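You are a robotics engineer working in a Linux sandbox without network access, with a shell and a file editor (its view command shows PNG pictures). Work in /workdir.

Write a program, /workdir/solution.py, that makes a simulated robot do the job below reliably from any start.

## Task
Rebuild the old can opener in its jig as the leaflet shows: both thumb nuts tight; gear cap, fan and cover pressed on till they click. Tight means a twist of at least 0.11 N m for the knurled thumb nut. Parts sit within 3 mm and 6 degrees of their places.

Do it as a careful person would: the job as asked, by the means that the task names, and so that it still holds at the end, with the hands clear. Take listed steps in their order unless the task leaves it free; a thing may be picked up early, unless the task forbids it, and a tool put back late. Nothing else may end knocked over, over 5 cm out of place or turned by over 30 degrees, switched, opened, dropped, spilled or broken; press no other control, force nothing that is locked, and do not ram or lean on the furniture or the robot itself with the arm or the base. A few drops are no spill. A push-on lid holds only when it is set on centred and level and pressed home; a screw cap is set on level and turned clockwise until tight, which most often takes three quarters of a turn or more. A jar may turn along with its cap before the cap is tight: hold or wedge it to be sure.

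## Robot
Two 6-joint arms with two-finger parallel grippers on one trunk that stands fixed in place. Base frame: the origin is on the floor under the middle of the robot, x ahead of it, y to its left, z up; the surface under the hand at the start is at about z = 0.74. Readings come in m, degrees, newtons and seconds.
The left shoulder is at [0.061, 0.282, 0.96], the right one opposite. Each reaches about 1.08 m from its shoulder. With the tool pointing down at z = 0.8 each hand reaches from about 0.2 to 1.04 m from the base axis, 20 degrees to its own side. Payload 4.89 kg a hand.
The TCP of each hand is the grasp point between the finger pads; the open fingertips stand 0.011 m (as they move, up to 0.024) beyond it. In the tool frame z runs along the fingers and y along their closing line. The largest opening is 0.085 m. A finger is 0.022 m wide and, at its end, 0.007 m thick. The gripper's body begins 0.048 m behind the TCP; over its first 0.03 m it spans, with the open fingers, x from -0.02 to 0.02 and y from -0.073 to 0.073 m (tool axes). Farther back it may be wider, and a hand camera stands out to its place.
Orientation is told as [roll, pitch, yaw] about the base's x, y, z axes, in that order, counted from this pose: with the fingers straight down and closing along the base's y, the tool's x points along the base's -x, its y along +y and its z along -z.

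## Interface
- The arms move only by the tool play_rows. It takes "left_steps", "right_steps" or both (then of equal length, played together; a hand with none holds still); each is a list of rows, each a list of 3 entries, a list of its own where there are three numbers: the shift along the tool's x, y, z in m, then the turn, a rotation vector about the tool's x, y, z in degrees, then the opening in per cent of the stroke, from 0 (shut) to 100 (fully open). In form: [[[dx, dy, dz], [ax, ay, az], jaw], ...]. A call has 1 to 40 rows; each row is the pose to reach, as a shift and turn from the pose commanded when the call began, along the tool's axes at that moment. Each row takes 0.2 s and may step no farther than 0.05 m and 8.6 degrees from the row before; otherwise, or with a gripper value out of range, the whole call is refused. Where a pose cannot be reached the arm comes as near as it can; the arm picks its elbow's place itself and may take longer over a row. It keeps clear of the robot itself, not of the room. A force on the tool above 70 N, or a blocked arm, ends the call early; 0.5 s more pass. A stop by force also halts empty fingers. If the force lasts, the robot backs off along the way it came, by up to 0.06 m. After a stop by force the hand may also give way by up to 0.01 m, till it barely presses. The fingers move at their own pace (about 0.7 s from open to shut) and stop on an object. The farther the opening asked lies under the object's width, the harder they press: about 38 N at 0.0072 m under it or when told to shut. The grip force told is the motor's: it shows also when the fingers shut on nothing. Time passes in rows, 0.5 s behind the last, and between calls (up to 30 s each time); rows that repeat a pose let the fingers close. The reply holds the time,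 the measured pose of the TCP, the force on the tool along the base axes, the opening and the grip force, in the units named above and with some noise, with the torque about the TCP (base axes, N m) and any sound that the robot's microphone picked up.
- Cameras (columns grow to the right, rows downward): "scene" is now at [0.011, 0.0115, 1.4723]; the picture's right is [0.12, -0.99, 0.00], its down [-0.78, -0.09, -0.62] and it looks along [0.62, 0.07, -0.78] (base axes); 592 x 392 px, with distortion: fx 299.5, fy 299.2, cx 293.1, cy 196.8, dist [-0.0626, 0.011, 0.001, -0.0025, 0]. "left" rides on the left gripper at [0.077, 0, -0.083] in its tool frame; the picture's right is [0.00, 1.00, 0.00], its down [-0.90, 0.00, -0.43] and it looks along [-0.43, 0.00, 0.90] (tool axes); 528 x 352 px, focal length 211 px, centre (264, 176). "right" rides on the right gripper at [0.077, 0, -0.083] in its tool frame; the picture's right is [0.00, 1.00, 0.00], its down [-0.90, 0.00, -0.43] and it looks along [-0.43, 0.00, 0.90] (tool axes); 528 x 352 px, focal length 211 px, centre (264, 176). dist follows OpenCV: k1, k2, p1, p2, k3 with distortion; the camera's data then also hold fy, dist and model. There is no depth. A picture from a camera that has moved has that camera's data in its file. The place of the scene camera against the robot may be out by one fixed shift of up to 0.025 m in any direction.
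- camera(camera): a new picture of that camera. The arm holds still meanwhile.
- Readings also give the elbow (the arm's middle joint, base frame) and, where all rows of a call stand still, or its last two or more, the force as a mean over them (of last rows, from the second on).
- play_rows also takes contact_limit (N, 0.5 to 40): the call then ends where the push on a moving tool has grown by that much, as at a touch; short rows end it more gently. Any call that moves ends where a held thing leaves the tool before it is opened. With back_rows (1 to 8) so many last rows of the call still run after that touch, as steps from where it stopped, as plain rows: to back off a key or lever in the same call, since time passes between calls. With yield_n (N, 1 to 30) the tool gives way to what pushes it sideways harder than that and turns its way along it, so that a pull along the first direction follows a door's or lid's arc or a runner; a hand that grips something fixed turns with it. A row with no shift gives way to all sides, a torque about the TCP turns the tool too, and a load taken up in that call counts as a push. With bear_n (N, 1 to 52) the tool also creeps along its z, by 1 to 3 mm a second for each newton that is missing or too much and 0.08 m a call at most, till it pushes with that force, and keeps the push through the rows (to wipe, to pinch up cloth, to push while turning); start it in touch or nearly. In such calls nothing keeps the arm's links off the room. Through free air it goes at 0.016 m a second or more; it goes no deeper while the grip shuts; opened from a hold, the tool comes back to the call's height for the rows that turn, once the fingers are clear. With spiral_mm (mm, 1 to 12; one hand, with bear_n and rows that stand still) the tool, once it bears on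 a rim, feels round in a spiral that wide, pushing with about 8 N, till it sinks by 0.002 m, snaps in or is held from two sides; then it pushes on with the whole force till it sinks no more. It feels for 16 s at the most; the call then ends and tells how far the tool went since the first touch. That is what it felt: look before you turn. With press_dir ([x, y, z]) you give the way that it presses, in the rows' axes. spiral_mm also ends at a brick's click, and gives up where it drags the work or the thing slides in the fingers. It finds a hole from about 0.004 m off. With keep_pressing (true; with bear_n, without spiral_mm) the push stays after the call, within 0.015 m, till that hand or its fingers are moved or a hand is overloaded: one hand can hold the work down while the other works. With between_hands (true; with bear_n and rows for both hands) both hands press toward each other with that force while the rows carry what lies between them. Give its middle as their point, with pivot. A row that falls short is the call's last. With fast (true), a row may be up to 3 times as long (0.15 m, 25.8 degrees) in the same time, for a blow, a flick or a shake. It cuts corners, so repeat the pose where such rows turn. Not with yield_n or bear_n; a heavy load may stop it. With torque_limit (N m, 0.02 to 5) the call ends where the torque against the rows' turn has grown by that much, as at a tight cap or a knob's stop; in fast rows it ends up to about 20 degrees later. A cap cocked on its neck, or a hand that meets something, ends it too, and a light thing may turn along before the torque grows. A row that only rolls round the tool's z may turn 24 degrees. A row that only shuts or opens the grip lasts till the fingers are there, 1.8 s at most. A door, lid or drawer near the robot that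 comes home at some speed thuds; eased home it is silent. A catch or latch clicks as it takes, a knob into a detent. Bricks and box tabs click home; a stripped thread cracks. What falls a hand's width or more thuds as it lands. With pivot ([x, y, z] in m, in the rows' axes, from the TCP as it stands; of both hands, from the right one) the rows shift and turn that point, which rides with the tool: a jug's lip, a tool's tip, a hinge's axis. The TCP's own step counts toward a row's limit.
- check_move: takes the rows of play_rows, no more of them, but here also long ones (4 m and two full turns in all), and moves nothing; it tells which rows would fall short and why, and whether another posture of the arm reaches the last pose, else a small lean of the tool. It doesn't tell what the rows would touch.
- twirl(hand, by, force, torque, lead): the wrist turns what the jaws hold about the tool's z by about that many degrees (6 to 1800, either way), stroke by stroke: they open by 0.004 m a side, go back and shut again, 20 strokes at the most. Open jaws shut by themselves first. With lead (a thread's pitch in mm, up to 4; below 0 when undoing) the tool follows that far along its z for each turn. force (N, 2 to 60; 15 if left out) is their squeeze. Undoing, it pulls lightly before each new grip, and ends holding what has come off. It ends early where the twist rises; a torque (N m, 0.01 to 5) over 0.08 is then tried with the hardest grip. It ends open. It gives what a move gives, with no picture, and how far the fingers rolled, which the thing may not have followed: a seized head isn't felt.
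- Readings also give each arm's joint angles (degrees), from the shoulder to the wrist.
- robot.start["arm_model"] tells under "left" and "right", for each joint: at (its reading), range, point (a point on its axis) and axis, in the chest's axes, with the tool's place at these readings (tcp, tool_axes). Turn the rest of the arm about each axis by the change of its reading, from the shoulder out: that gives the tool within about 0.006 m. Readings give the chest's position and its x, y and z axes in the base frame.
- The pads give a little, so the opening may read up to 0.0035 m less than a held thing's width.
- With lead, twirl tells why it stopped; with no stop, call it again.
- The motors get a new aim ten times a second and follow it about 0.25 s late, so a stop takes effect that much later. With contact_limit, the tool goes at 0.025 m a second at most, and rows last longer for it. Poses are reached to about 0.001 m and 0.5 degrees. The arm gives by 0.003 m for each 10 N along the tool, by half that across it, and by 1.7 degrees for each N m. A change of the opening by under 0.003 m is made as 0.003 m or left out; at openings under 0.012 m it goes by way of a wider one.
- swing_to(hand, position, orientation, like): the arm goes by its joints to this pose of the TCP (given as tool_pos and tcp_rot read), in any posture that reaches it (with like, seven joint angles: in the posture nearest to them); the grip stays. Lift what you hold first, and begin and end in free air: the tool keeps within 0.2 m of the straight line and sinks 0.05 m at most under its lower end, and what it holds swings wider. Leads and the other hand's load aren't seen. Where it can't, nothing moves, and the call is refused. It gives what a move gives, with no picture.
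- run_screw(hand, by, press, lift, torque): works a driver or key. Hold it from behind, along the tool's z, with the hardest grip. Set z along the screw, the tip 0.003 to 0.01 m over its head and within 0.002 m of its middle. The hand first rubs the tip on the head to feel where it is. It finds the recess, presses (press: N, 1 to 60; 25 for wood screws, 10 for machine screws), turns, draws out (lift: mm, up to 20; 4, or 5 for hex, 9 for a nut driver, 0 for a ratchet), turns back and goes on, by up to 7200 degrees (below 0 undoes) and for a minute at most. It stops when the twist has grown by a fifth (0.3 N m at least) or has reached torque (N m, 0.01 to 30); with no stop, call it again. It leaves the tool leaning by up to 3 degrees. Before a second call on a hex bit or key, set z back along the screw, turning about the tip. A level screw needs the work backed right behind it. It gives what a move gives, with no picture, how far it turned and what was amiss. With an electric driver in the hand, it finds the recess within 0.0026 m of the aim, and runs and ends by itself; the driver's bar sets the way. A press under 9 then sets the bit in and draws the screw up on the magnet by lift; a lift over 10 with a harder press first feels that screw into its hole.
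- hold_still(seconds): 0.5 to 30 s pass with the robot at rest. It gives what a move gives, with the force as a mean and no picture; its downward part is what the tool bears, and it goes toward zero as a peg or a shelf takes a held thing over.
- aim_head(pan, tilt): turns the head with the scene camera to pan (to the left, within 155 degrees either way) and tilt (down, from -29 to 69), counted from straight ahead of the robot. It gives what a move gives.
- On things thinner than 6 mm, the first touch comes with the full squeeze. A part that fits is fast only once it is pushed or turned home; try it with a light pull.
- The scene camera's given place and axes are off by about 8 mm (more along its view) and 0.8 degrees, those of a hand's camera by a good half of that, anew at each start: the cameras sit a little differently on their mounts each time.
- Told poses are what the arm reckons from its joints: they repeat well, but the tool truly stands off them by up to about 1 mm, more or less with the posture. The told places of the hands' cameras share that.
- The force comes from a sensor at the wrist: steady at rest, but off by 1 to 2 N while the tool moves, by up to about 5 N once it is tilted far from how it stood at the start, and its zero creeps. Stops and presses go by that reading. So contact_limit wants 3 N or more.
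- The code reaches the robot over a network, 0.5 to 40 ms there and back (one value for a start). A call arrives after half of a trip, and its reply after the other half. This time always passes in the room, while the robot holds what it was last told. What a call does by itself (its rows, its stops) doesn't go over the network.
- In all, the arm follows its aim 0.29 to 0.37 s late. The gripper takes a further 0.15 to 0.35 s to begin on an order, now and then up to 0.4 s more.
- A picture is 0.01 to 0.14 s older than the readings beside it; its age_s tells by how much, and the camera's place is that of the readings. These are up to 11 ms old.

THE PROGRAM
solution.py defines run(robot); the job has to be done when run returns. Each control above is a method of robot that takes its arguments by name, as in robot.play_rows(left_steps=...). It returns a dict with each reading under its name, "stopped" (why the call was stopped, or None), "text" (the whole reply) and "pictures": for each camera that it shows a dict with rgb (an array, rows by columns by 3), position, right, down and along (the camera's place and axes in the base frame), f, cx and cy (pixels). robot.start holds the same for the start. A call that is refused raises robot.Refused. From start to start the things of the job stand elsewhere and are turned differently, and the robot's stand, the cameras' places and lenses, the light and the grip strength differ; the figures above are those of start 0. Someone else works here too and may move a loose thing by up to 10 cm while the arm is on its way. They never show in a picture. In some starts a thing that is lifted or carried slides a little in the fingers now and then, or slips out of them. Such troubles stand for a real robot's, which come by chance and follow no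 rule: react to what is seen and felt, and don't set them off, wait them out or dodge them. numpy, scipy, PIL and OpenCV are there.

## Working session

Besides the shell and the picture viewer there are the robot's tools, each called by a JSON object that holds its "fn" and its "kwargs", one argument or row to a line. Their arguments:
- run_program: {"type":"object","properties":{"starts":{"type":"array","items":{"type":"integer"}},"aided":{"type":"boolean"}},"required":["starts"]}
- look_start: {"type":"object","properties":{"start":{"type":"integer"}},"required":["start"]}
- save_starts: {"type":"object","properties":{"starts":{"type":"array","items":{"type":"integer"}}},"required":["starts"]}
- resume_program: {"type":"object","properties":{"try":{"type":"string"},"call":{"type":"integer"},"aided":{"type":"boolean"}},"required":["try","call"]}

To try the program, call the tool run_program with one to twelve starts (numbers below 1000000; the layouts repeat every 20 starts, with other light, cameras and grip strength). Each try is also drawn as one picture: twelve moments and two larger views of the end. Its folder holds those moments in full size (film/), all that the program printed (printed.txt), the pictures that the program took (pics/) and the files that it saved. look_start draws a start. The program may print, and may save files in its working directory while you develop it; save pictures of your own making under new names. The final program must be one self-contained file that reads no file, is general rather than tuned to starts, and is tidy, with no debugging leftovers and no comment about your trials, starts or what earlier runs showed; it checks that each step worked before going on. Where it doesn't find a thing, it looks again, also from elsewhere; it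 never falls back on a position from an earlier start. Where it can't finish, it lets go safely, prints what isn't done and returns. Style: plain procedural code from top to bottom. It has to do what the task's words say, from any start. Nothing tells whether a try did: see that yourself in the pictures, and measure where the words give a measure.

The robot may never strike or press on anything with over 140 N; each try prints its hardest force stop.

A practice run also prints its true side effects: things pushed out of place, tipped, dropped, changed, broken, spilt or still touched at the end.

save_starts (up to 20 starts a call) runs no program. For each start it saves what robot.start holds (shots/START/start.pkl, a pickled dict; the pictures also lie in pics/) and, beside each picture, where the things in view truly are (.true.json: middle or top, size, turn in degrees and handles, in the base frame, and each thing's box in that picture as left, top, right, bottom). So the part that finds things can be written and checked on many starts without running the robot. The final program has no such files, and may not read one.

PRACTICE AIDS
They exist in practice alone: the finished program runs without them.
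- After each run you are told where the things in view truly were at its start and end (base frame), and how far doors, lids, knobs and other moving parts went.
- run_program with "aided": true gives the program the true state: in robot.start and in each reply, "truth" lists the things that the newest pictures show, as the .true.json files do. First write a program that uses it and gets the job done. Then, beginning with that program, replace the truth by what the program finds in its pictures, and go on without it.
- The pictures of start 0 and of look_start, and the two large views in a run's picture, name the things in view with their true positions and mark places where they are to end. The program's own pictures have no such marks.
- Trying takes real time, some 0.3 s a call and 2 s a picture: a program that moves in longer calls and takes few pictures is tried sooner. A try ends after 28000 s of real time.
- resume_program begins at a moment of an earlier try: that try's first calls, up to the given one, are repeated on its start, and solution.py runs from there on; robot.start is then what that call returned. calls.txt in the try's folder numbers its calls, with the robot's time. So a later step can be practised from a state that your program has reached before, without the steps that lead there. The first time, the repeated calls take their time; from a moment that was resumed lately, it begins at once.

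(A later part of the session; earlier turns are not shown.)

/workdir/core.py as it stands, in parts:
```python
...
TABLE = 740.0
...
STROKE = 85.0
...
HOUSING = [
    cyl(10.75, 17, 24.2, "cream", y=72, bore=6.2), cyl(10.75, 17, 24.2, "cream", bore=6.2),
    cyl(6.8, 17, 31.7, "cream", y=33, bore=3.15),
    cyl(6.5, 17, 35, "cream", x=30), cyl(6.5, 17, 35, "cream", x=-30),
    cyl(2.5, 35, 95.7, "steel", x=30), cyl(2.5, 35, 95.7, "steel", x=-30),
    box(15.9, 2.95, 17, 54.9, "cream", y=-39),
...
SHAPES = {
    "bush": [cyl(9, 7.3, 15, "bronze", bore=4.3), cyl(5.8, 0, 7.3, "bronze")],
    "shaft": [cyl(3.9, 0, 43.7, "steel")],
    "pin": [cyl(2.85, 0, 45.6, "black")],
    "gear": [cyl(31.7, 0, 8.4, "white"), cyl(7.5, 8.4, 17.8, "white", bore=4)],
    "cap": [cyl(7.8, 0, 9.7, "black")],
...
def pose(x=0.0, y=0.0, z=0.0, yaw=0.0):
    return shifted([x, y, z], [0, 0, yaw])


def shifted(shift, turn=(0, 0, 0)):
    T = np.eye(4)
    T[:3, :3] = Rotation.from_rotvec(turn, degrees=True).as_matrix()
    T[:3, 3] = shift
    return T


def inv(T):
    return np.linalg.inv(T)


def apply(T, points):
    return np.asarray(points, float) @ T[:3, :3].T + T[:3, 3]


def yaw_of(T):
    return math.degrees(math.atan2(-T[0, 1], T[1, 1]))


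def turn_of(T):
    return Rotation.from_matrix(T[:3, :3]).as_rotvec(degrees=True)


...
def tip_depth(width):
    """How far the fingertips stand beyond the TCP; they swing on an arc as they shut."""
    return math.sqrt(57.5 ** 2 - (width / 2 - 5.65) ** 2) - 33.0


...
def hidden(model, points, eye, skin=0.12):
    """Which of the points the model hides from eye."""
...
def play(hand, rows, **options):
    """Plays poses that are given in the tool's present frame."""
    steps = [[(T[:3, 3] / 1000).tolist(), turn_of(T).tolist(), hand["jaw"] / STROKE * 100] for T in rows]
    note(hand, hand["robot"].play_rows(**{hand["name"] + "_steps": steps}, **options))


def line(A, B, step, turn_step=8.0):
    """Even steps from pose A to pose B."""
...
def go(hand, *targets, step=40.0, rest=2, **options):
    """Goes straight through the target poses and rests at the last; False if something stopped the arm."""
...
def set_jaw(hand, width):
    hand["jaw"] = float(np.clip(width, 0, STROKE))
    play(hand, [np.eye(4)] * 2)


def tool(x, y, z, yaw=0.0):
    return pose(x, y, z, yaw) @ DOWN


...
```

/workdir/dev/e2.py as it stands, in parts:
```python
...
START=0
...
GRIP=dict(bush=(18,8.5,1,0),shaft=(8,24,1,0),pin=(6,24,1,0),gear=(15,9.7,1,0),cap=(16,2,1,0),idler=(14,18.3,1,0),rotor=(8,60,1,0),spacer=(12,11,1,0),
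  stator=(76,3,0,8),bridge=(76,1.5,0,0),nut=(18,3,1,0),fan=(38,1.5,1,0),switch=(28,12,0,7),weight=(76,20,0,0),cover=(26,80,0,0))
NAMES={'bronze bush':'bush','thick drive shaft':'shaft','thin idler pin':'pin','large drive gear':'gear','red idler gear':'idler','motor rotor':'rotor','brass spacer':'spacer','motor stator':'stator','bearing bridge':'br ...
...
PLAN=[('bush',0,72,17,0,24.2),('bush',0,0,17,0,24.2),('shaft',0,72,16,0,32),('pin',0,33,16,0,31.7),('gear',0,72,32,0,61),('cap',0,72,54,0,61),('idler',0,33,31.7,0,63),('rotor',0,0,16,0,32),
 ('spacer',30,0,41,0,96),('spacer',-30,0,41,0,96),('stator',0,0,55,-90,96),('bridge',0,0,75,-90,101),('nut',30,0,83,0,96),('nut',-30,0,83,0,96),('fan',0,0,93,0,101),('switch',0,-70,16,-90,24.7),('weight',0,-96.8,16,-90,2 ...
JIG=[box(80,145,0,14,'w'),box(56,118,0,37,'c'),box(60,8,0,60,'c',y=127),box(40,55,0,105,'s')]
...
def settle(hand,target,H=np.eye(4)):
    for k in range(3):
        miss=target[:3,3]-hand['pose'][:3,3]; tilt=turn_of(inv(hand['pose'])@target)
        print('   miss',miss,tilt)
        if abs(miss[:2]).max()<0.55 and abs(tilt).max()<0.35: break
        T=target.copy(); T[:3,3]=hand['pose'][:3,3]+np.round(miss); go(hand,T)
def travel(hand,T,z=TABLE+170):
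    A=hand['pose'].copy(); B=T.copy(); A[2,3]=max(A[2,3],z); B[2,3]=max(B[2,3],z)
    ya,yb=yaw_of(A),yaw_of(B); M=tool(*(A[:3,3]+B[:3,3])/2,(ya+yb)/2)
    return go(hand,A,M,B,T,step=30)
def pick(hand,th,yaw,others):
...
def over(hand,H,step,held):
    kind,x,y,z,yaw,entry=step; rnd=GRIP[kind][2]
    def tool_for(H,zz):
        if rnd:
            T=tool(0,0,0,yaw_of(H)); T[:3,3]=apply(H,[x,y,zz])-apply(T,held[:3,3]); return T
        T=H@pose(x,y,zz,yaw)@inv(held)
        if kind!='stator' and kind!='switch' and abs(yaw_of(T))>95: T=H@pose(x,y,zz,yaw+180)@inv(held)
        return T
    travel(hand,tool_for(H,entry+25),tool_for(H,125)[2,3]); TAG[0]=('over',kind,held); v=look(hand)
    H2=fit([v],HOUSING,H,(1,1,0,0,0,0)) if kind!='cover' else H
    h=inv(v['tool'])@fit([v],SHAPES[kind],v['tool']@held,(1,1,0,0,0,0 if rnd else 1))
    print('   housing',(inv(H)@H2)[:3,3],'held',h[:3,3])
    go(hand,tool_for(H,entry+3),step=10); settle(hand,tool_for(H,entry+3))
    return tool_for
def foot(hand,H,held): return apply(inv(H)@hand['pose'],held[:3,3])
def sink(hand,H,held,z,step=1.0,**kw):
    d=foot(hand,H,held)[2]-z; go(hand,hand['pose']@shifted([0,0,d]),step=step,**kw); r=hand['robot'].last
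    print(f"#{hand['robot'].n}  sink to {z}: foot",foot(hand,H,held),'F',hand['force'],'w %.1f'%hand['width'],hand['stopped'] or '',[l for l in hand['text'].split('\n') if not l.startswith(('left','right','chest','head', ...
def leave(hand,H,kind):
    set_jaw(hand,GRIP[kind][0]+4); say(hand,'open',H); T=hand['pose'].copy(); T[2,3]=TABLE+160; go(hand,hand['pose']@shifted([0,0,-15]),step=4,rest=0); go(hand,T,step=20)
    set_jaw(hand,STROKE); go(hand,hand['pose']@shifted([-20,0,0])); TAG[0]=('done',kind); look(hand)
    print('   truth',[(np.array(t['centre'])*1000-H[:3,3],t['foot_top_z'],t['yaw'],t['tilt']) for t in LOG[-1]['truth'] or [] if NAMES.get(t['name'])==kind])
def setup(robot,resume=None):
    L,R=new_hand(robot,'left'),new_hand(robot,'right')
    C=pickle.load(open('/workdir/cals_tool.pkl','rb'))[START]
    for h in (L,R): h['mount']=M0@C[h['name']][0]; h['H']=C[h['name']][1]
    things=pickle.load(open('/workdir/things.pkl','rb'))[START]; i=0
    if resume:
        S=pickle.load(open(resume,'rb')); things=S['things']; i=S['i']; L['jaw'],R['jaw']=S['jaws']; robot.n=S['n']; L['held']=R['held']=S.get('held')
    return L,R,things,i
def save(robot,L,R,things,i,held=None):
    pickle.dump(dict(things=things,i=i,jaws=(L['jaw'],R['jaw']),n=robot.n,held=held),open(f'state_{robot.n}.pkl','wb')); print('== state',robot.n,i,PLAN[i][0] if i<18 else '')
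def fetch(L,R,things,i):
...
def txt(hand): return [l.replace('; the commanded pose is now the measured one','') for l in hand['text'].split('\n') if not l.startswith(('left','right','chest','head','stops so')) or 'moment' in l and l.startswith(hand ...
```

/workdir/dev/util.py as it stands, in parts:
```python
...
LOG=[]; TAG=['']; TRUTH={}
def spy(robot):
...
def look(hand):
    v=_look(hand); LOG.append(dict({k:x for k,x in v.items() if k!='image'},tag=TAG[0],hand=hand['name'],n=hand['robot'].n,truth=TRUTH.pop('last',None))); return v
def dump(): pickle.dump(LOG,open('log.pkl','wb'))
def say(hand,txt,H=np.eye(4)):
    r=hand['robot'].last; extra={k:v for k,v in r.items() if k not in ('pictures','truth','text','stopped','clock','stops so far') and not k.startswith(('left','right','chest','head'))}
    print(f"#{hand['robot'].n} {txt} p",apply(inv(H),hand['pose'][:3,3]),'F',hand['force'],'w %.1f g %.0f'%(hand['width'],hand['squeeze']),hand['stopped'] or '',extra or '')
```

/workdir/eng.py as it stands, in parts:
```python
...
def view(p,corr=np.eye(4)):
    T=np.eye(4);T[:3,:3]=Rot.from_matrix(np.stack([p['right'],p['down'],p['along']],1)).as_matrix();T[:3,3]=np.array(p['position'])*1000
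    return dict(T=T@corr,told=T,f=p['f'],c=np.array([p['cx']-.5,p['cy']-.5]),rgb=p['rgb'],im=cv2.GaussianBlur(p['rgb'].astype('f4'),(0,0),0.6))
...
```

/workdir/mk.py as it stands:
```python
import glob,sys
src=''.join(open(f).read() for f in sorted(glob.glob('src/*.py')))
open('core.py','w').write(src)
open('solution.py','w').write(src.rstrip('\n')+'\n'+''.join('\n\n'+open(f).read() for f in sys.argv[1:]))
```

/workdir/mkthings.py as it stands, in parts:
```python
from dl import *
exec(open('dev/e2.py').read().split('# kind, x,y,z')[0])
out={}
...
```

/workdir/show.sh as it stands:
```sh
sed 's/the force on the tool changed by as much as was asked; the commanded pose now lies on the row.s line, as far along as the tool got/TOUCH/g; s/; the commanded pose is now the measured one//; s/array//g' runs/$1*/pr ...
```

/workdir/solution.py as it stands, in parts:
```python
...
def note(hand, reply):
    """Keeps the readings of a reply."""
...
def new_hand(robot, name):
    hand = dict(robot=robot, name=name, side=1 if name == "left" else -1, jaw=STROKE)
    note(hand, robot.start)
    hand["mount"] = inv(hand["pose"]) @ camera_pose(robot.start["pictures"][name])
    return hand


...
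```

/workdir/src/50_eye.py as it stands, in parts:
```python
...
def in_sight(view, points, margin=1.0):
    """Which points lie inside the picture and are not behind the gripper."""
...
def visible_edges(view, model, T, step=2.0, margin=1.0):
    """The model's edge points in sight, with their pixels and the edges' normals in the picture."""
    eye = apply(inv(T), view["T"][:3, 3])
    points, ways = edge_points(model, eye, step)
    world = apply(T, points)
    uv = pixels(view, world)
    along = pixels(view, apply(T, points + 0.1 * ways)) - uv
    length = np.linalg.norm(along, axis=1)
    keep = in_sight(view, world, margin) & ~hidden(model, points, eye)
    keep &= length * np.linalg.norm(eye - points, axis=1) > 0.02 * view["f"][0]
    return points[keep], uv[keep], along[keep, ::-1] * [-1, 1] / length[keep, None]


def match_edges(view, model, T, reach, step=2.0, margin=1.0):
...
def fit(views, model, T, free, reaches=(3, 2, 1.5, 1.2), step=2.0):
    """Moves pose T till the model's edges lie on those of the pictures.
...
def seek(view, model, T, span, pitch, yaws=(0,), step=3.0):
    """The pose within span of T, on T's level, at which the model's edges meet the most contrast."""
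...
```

```bash
cd /workdir
python3 - <<'EOF'
s=open('src/50_eye.py').read()
s=s.replace('''    keep = in_sight(view, world, margin) & ~hidden(model, points, eye)
''','''    keep = in_sight(view, world, margin) & ~hidden(model, points, eye)
    for thing in view.get("screens", ()):
        back = inv(thing["T"])
        keep &= ~hidden(thing["model"], apply(back, world), apply(back, view["T"][:3, 3]), -1.0)
''')
open('src/50_eye.py','w').write(s)
s=open('dev/e2.py').read()
a=s.index("    travel(hand,tool_for(H,entry+25)"); b=s.index("def foot(")
s=s[:a]+'''    travel(hand,tool_for(H,entry+(25 if kind!='cover' else 75)),tool_for(H,125)[2,3]); TAG[0]=('over',kind,held); v=look(hand)
    if hand['stopped']: say(hand,'STOP in travel')
    h=inv(v['tool'])@fit([v],SHAPES[kind],v['tool']@held,(1,1,1,0,2,0 if rnd else 1)); sc=seek(v,SHAPES[kind],v['tool']@held,0,1)[1]
    if kind=='cover': H2=H
    else: H2=housing(dict(v,screens=[dict(T=v['tool']@held,model=SHAPES[kind])]),H)
    print('   housing',(inv(H)@H2)[:3,3],round(yaw_of(inv(H)@H2),2),'held',h[:3,3]-held[:3,3],turn_of(inv(held)@h),'score %.2f w %.1f'%(sc,hand['width']))
    H=hand['H']=H2
    go(hand,tool_for(H,entry+25),tool_for(H,entry+3),step=10); settle(hand,tool_for(H,entry+3))
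    return tool_for
PLACED=[]
def housing(v,H):
    model=HOUSING+[s for i in PLACED for s in placed(i)]
    return fit([v],model,seek(v,model,H,4,0.5,(-1,0,1),4)[0],(1,1,0,0,0,1),(2,1.5,1.2))
def placed(i):
    kind,x,y,z,yaw,_=PLAN[i]; z={'spacer':34}.get(kind,z); T=pose(x,y,z,yaw); out=[]
    for s in SHAPES[kind]:
        p=apply(T,[s['x'],s['y'],0]); a,b=(s['b'],s['a']) if yaw%180 else (s['a'],s['b'])
        out.append(dict(s,x=p[0],y=p[1],z0=s['z0']+z,z1=s['z1']+z,a=a,b=b))
    return out
'''+s[b:]
s=s.replace("('stator',0,0,55,-90,96),('bridge',0,0,75,-90,101),('nut',30,0,83,0,96),('nut',-30,0,83,0,96)","('stator',0,0,54,-90,96),('bridge',0,0,74,-90,100),('nut',30,0,82,0,96),('nut',-30,0,82,0,96)")
s=s.replace("        print('   miss',miss,tilt)\n","")
s=s.replace("set_jaw(hand,STROKE); go(hand,hand['pose']@shifted([-20,0,0])); TAG[0]=('done',kind); look(hand)","""set_jaw(hand,STROKE); go(hand,hand['pose']@shifted([-20,0,0])); TAG[0]=('done',kind); v=look(hand)
    if kind!='cover': hand['H']=housing(v,H)""")
s+='''
def mom(hand): return hand['robot'].last[hand['name']+'_moment'][2]
def screw(hand,H,x):
    def at(yaw): return tool(*apply(H,[x,0,86+tip_depth(20)]),yaw_of(H)+yaw)
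    def roll(yaw,step,**kw):
        rows=line(hand['pose'],at(yaw),50,step); play(hand,[inv(hand['pose'])@T for T in rows+rows[-1:]],**kw)
    def spin(a,step,**kw):
        n=math.ceil(abs(a)/step); play(hand,[shifted([0,0,0],[0,0,a*min(k,n)/n]) for k in range(1,n+2)],**kw)
    set_jaw(hand,23); go(hand,at(0)); settle(hand,at(0))
    for k in range(30):
        spin(yaw_of(inv(H)@hand['pose'])-55,22); set_jaw(hand,13); m0=mom(hand); w=hand['width']
        spin(110,22,torque_limit=0.08); st=hand['stopped']; m=mom(hand)-m0
        if st or k%6==0: print('  stroke',k,'w %.1f m %.2f'%(w,m),hand['force'],apply(inv(H),hand['pose'][:3,3]),round(yaw_of(hand['pose'])),(st or '')[:60])
        set_jaw(hand,23)
        if st: break
    spin(yaw_of(inv(H)@hand['pose'])-45,22); set_jaw(hand,0); m0=mom(hand); ms=[]
    for k in range(16):
        spin(5,5); ms.append(round(mom(hand)-m0,2))
        if ms[-1]>=0.17: break
    print('  tighten',m0,ms,txt(hand)[2:])
def rest(robot,L,R,things,i0,i1=18):
    PLACED.extend(range(i0))
    for i in range(i0,i1):
        save(robot,L,R,things,i); kind,x,y,z,yaw,entry=PLAN[i]
        hand,held=fetch(L,R,things,i)
        if hand['width']<GRIP[kind][0]-4 or hand['stopped']: print('LOST at lift',hand['stopped']); lost(hand,kind); return
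        over(hand,hand['H'],PLAN[i],held); H=hand['H']; save(robot,L,R,things,i,held)
        if hand['width']<GRIP[kind][0]-4: print('LOST on way'); lost(hand,kind); return
        rests={'nut':86,'cap':55.3,'fan':95,'cover':33}.get(kind,z)
        for k in range(3):
            if k==2:
                play(hand,[np.eye(4)]*3,bear_n=8,spiral_mm=3); print('  SPIRAL',txt(hand)[2:],foot(hand,H,held),hand['force'])
            else: sink(hand,H,held,rests-3*(kind!='spacer'),contact_limit=4)
            if foot(hand,H,held)[2]<rests+2: break
        else: print('JAMMED'); return
        if kind=='nut': screw(hand,H,x)
        if kind in('fan','cover','cap'):
            for f in (10,20,30,40):
                play(hand,[np.eye(4)]*8,bear_n=f); print('  press',f,txt(hand)[2:],foot(hand,H,held),hand['force'])
        PLACED.append(i); leave(hand,H,kind)
def lost(hand,kind):
    T=hand['pose'].copy(); T[2,3]=TABLE+220; hand['jaw']=STROKE; go(hand,T); TAG[0]=('lost',kind); look(hand); print([t for t in LOG[-1]['truth'] if NAMES.get(t['name'])==kind])
'''
open('dev/e2.py','w').write(s)
EOF
cat > dev/r1.py <<'EOF'
def run(robot):
    robot=spy(robot); L,R,things,i=setup(robot,'/workdir/runs/011_start0/state_237.pkl')
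    try: rest(robot,L,R,things,i)
    finally: dump()
EOF
python3 mk.py dev/util.py dev/e2.py dev/r1.py
```

```text
(no output)
```

{"fn": "resume_program", "kwargs": {
  "try": "011_start0",
  "call": 237,
  "aided": true
}}

```text
start 0: the program ran to its end; ended at 935 s after 304 calls; force stops 0; side effects: none; picture: runs/017_start0/film.png
truly, at the start (base frame, m): bronze bush middle [0.531, 0.192, 0.747], turned -29.0 degrees; bronze bush middle [0.734, 0.186, 0.747], turned -144.0 degrees; thick drive shaft middle [0.629, 0.287, 0.766], turned -89.0 degrees; thin idler pin middle [0.63, 0.239, 0.767], turned -89.0 degrees; large drive gear middle [0.51, 0.435, 0.749], turned -142.0 degrees; red idler gear middle [0.764, 0.02, 0.753], turned -6.0 degrees; motor rotor middle [0.501, -0.059, 0.782], turned -151.0 degrees; brass spacer middle [0.355, -0.057, 0.75], turned -99.0 degrees; brass spacer middle [0.723, -0.199, 0.75], turned 170.0 degrees; motor stator middle [0.759, -0.102, 0.755], turned -165.0 degrees; bearing bridge middle [0.683, -0.386, 0.744], turned 166.0 degrees; micro switch block middle [0.534, -0.196, 0.751], turned 165.0 degrees; iron foot weight middle [0.767, 0.091, 0.756], turned -115.0 degrees; gear retaining cap middle [0.489, 0.036, 0.745], turned 119.0 degrees; knurled thumb nut middle [0.768, -0.182, 0.745], turned 112.0 degrees; knurled thumb nut middle [0.585, -0.221, 0.745], turned -119.0 degrees
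truly, at the end (base frame, m): can opener cover middle [0.611, -0.001, 0.818], turned 90.0 degrees; can opener shell middle [0.611, 0.007, 0.794], turned -90.0 degrees; shaft holder middle [0.63, 0.235, 0.75], turned -89.0 degrees; knurled bonnet nut middle [0.55, -0.495, 0.748], turned -90.0 degrees; knurled bonnet nut middle [0.62, -0.495, 0.748], turned -90.0 degrees; blue cartridge middle [0.55, -0.565, 0.774], turned -90.0 degrees; can opener leaflet middle [0.921, -0.171, 0.873], turned -89.0 degrees; domed spout nut middle [0.7, -0.46, 0.753], turned -90.0 degrees; red cartridge middle [0.55, -0.62, 0.774], turned -90.0 degrees; acrylic knob middle [0.695, -0.53, 0.756], turned -90.0 degrees; cartridge holder middle [0.55, -0.62, 0.746], turned -90.0 degrees; rubber valve seat middle [0.63, -0.615, 0.746], turned -90.0 degrees; spray diverter middle [0.55, -0.675, 0.761], turned -90.0 degrees; acrylic knob middle [0.777, -0.53, 0.756], turned -90.0 degrees
[ -0.21 -69.79  15.89] F [0. 0. 0.] w 27.9 stopped in row 16 (right hand): the force on the tool changed by as much as was asked; the commanded pose now lies on the row's line, as far along as the tool got []
#492 open p [ -0.2  -76.62  51.6 ] F [-0.2  0.2 -0.8] w 31.9 g 0  
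   truth [(array([ -0.56, -69.82,  27.  ]), [0.756, 0.779], 90.0, 0)]
== state 497 16 weight
weight score 0.74 vs truth [1.45 0.18 0.  ] [ 0.84  1.01 -1.6 ] -0.6
#503 down p [ 0.27  0.63 34.5 ] F [-0.8  0.  -0.3] w 85.3 g 0  
#504 shut p [ 0.31  0.54 34.7 ] F [-0.4 -0.4 -1.2] w 76.0 g 35  
#506 lifted p [-0.09  0.46 59.4 ] F [-0.6 -0.1 -2.8] w 76.0 g 35  
   held [-0.13  0.73 34.7 ] [-0.37  0.34 34.7 ] [-0.54  0.32 34.7 ]
   housing [1.25 0.71 0.  ] -0.11 held [-0.64  0.06  0.15] [-0.    1.17  0.23] score 0.63 w 76.0
== state 510 16 weight
#511  sink to 13: foot [ -0.1  -96.04  23.3 ] F [-2.   0.2 -3.1] w 76.0 stopped in row 9 (left hand): the force on the tool changed by as much as was asked; the commanded pose now lies on the row's line, as far along as the tool got []
#512  sink to 13: foot [ -0.01 -96.14  14.6 ] F [-0.3  0.3 -3.1] w 76.0 stopped in row 12 (left hand): the force on the tool changed by as much as was asked; the commanded pose now lies on the row's line, as far along as the tool got []
#513 open p [  0.01 -96.98  49.4 ] F [-0.5  0.   0. ] w 80.4 g 0  
   truth [(array([ -1.14, -97.78,  32.  ]), [0.756, 0.788], -90.0, 0)]
== state 518 17 cover
cover score 0.94 vs truth [1.46 0.17 0.  ] [1.34 0.24 0.26] 0.1
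#523 down p [  0.25  -0.01 104.54] F [-1.   0.4  0. ] w 38.4 g 0  
#524 shut p [  0.25  -0.01 104.64] F [-2.2 -0.8  1.5] w 26.0 g 36  
#526 lifted p [  0.14  -0.39 128.64] F [ 0.1 -0.4 -2.9] w 26.0 g 36  
   held [  0.25   0.01 104.64] [ -0.21   0.23 104.64] [ -0.2    0.26 104.64]
   housing [ 0. -0.  0.] -0.0 held [ 0.72 -0.14 -0.69] [ 0.    0.38 -0.08] score 0.93 w 26.0
== state 530 17 cover
#531  sink to 30: foot [ 0.21  0.28 31.36] F [-0.8  0.2 -1.9] w 26.0 stopped in row 13 (left hand): the force on the tool changed by as much as was asked; the commanded pose now lies on the row's line, as far along as the tool got []
  press 10 [] [ 0.59  0.18 31.16] [-2.9  1.5  6.5]
  press 20 [] [ 0.51  0.08 31.06] [-4.8  2.9 16.9]
  press 30 ['heard: snap'] [ 0.19  0.38 30.06] [-7.1  4.2 27.5]
  press 40 [] [ 0.56  0.1  29.96] [-9.6  5.8 37.7]
#536 open p [ -0.01  -0.   134.7 ] F [-0.9  0.4  0.8] w 30.0 g 0  
   truth [(array([-0.81, -0.8 , 78.  ]), [0.77, 0.865], 90.0, 0)]
```

```bash
cd /workdir; sh show.sh 017 | grep -v "^#.* \(down\|lifted\|open\|shut\) p\|^   held\|^== \| score .* vs" | head -36
```

```text
   housing [ 0.24 -0.46  0.  ] 0.09 held [-0.41  0.13  0.12] [0.   0.43 0.  ] score 0.68 w 17.6
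#250  sink to 83: foot [29.93 -0.36 86.38] F [-0.3 -0.1 -0.4] w 17.6 stopped in row 14 (right hand): TOUCH []
  stroke 0 w 18.1 m 0.02 [ 0.  -0.2 -0.6] [ 30.15   0.34 109.8 ] -55 
  stroke 6 w 18.1 m 0.02 [ 0.1  0.3 -0.5] [ 29.75   0.44 109.6 ] -55 
  stroke 12 w 18.1 m 0.02 [ 0.  -0.2 -0.3] [ 30.05   0.24 109.8 ] -55 
  stroke 18 w 18.1 m 0.00 [-0.1  0.1 -1.2] [ 29.95   0.24 109.8 ] -55 
  stroke 19 w 18.1 m -0.07 [ 0.2  0.  -1.5] [ 29.85   0.24 109.7 ] -24 stopped in row 5 (right hand): the torque grew by the amount
  tighten -0.01 [0.1, 0.09, 0.09, 0.1, 0.15, 0.17] []
   truth [(([29.55,  0.46, 87.  ]), [0.822, 0.832], 90.0, 0), (([ -25.45, -220.54,    5.  ]), [0.74, 0.75], -119.0, 0)]
   housing [ 0.01 -0.16  0.  ] -0.07 held [-0.17  0.16 -0.09] [ 0.   -0.21 -0.  ] score 0.77 w 18.1
#359  sink to 83: foot [-29.58   0.48  93.89] F [ 0.2 -0.5  0.4] w 18.1 stopped in row 10 (right hand): TOUCH []
#360  sink to 83: foot [-30.23   0.38  86.59] F [-0.4  0.2 -0.6] w 18.1 stopped in row 9 (right hand): TOUCH []
  stroke 0 w 18.1 m 0.05 [ 0.3 -0.1 -0.5] [-29.86  -0.22 110.6 ] -55 
  stroke 6 w 18.1 m 0.02 [-0.4 -0.1 -1. ] [-29.96  -0.32 109.8 ] -55 
  stroke 12 w 18.1 m 0.02 [ 0.   0.2 -1.1] [-29.46  -0.52 110.1 ] -55 
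  stroke 18 w 18.1 m 0.02 [ 0.5  0.2 -1.1] [-29.56  -0.72 110.3 ] -55 
  stroke 19 w 17.6 m -0.10 [-0.5  0.  -1.1] [-29.46  -0.52 110.5 ] -22 stopped in row 5 (right hand): the torque grew by the amount
  tighten -0.02 [0.1, 0.11, 0.12, 0.15, 0.18] []
   truth [(([29.84, -1.04, 87.  ]), [0.822, 0.832], 90.0, 0), (([-30.16,  -1.04,  87.  ]), [0.822, 0.832], -144.0, 0)]
   housing [0.22 0.14 0.  ] 0.05 held [-0.03  0.03  0.05] [-0.    0.93 -0.  ] score 0.68 w 36.7
#468  sink to 92: foot [ 0.7   0.48 93.82] F [-0.2  0.  -0.5] w 36.7 stopped in row 15 (right hand): TOUCH []
  press 10 [] [ 1.23  1.28 93.01] [-2.2 -0.6 10. ]
  press 20 ['heard: snap'] [ 1.08  0.94 92.31] [-4.3 -0.2 18.8]
  press 30 [] [ 1.42  1.08 92.11] [-6.6 -1.4 30.4]
  press 40 [] [ 1.75  1.18 91.91] [-6.8 -2.2 40.3]
   truth [(([ 0.33,  0.34, 97.  ]), [0.831, 0.843], -92.0, 0)]
   housing [0.54 0.1  0.  ] 0.02 held [-0.66  0.02  0.16] [-0.   -0.81 -0.05] score 0.70 w 27.9
#491  sink to 13: foot [ -0.21 -69.79  15.89] F [0. 0. 0.] w 27.9 stopped in row 16 (right hand): TOUCH []
   truth [(([ -0.56, -69.82,  27.  ]), [0.756, 0.779], 90.0, 0)]
   housing [1.25 0.71 0.  ] -0.11 held [-0.64  0.06  0.15] [-0.    1.17  0.23] score 0.63 w 76.0
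#511  sink to 13: foot [ -0.1  -96.04  23.3 ] F [-2.   0.2 -3.1] w 76.0 stopped in row 9 (left hand): TOUCH []
#512  sink to 13: foot [ -0.01 -96.14  14.6 ] F [-0.3  0.3 -3.1] w 76.0 stopped in row 12 (left hand): TOUCH []
   truth [(([ -1.14, -97.78,  32.  ]), [0.756, 0.788], -90.0, 0)]
   housing [ 0. -0.  0.] -0.0 held [ 0.72 -0.14 -0.69] [ 0.    0.38 -0.08] score 0.93 w 26.0
#531  sink to 30: foot [ 0.21  0.28 31.36] F [-0.8  0.2 -1.9] w 26.0 stopped in row 13 (left hand): TOUCH []
  press 10 [] [ 0.59  0.18 31.16] [-2.9  1.5  6.5]
```

```bash
cd /workdir
for d in 011 013 014 016 017; do echo $d; stat -c '%y %n' runs/${d}_start0/state_*.pkl runs/${d}_start0/log.pkl runs/${d}_start0/film.png | sort | awk '{print substr($2,1,8), $4}' | sed 's/runs.*start0.//; s/state_//; s/.pkl//' | tr '\n' ' '; echo; done; for n in 237 249 346 358 455 467 478 490 497 510 518 530; do grep "^$n " runs/017_start0/calls.txt; done | tr '\n' ';'; stat -c '%y %n' runs/00[78]_start*/log.pkl | sort | awk '{print substr($2,1,8)}' | tr '\n' ' '
```

```text
011
00:00:00 film.png 18:39:14 0 18:39:49 14 18:40:05 21 18:40:30 33 18:40:45 40 18:41:12 52 18:41:29 59 18:41:57 71 18:42:16 78 18:42:47 90 18:43:12 97 18:43:41 110 18:44:00 117 18:44:41 130 18:45:10 137 18:45:41 151 18:46:01 158 18:46:27 170 18:46:56 178 18:47:21 190 18:48:07 198 18:48:35 210 18:49:06 218 18:49:40 230 18:50:16 237 18:50:16 log 
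013
00:00:00 film.png 19:03:30 249 19:03:46 251 19:06:55 log 
014
00:00:00 film.png 19:17:16 257 19:17:16 log 
016
00:00:00 film.png 19:32:13 258 19:32:37 270 19:40:12 281 19:40:36 293 19:40:46 295 19:41:41 304 19:42:14 318 19:42:37 326 19:43:10 339 19:43:37 347 19:44:10 359 19:44:27 361 19:45:21 log 
017
00:00:00 film.png 19:48:13 237 19:48:40 249 19:56:15 346 19:56:44 358 20:03:34 455 20:03:59 467 20:04:53 478 20:05:19 490 20:05:44 497 20:06:28 510 20:07:01 518 20:07:45 530 20:08:57 log 
237 413.2 s camera;249 431.7 s play_rows;346 596.1 s camera;358 614.0 s play_rows;455 780.6 s camera;467 800.1 s play_rows;478 821.4 s camera;490 840.6 s play_rows;497 852.6 s camera;510 876.7 s play_rows;518 889.6 s camera;530 913.9 s play_rows;18:12:55 18:12:56 18:12:59 18:13:05 18:13:42 18:13:45 18:13:45 18:13:48 18:14:26 18:14:32 18:16:53 18:16:56 18:16:56 18:16:57 18:17:32 18:17:33 18:17:36 18:17:36 18:18:13 18:18:18 
```

```bash
cd /workdir
python3 - <<'EOF'
s=open('dev/e2.py').read()
a=s.index("    for k in range(30):\n        spin("); b=s.index("def rest(")
s=s[:a]+'''    def strokes(n):
        y=yaw_of(inv(H)@hand['pose']); rows=[]; now=0
        def row(a,w): rows.append([[0,0,0],[0,0,float(a)],w/STROKE*100])
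        for k in range(n):
            for a in np.linspace(now,y-58,4)[1:]: row(a,23)
            row(y-58,23); row(y-58,14)
            for a in np.linspace(y-58,y+58,4)[1:]: row(a,14)
            row(y+58,14); row(y+58,23); now=y+58
        note(hand,hand['robot'].play_rows(**{hand['name']+'_steps':rows},fast=True)); hand['jaw']=23
    t0=hand['robot'].last['clock']
    for k in range(7):
        strokes(4 if k<4 else 2); st=hand['stopped']
        if st: print('  strokes',st)
        if k<4: continue
        spin(yaw_of(inv(H)@hand['pose'])-45,22); set_jaw(hand,0); m0=mom(hand); ms=[]
        for j in range(9):
            spin(10,10); ms.append(round(mom(hand)-m0,2))
            if ms[-1]>=0.15 or j==1 and ms[-1]<0.04: break
        print('  tighten',k,m0,ms,txt(hand)[2:],hand['robot'].last['clock']-t0)
        if max(ms)>=0.15: break
        set_jaw(hand,23)
'''+s[b:]
s=s.replace("d=foot(hand,H,held)[2]-z; go(hand,hand['pose']@shifted([0,0,d]),step=step,**kw)","""d=foot(hand,H,held)[2]-z; ds=[0]
    while ds[-1]<d: ds.append(min(d,ds[-1]+(4 if 7<ds[-1]<d-11 else 1.2)))
    play(hand,[shifted(hand['pose'][2,:3]*-x) for x in ds[1:]+ds[-1:]],**kw)""")
s=s.replace("""            for f in (10,20,30,40):
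                play(hand,[np.eye(4)]*8,bear_n=f); print('  press',f,txt(hand)[2:],foot(hand,H,held),hand['force'])
""","""            for f in (10,20,30,40):
                play(hand,[np.eye(4)]*6,bear_n=f); print('  press',f,txt(hand)[2:],foot(hand,H,held),hand['force'])
                if robot.last.get('heard'): break
""")
s=s.replace("'fan':95,'cover':33","'fan':94,'cover':31.5")
s=s.replace("    L,R=new_hand(robot,'left'),new_hand(robot,'right')\n    C=","""    L,R=new_hand(robot,'left'),new_hand(robot,'right'); START=int(os.getcwd().split('start')[-1])
    C=""")
s=s.replace("return go(hand,A,M,B,T,step=30)","return go(hand,A,M,B,T,step=45,rest=1)")
s=s.replace("print('LOST at lift',hand['stopped']); lost(hand,kind); return","print('LOST at lift',hand['stopped']); lost(hand,kind); return")
s=s.replace("    if hand['stopped']: say(hand,'STOP in travel')\n","    if hand['stopped']: say(hand,'STOP in travel'); print(txt(hand)); return\n")
s=s.replace("        if hand['width']<GRIP[kind][0]-4: print('LOST on way')","        if hand['width']<GRIP[kind][0]-4 or hand['stopped']: print('LOST on way')")
s=s.replace("[t for t in LOG[-1]['truth'] if NAMES.get(t['name'])==kind])\n","[t for t in LOG[-1]['truth'] or [] if NAMES.get(t['name'])==kind])\n")
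open('dev/e2.py','w').write(s)
s=open('dev/util.py').read()
s=s.replace("def dump(): pickle.dump(LOG,open('log.pkl','wb'))","""def dump(): pickle.dump(LOG,open('log.pkl','wb'))
import builtins
OUT=open('out.txt','w')
def print(*a): builtins.print(*a,file=OUT,flush=True)""")
open('dev/util.py','w').write(s)
EOF
sed -i 's/printed.txt/out.txt/' show.sh
cat > dev/r1.py <<'EOF'
def run(robot):
    robot=spy(robot); L,R,things,i=setup(robot)
    try: rest(robot,L,R,things,i)
    finally: dump()
EOF
python3 mk.py dev/util.py dev/e2.py dev/r1.py; python3 -m pyflakes solution.py 2>/dev/null | head; df -h . | tail -1; du -sh runs/011_start0
```

```text
/dev/vda        252G  2.2G   80G   3% /
64M	runs/011_start0
```

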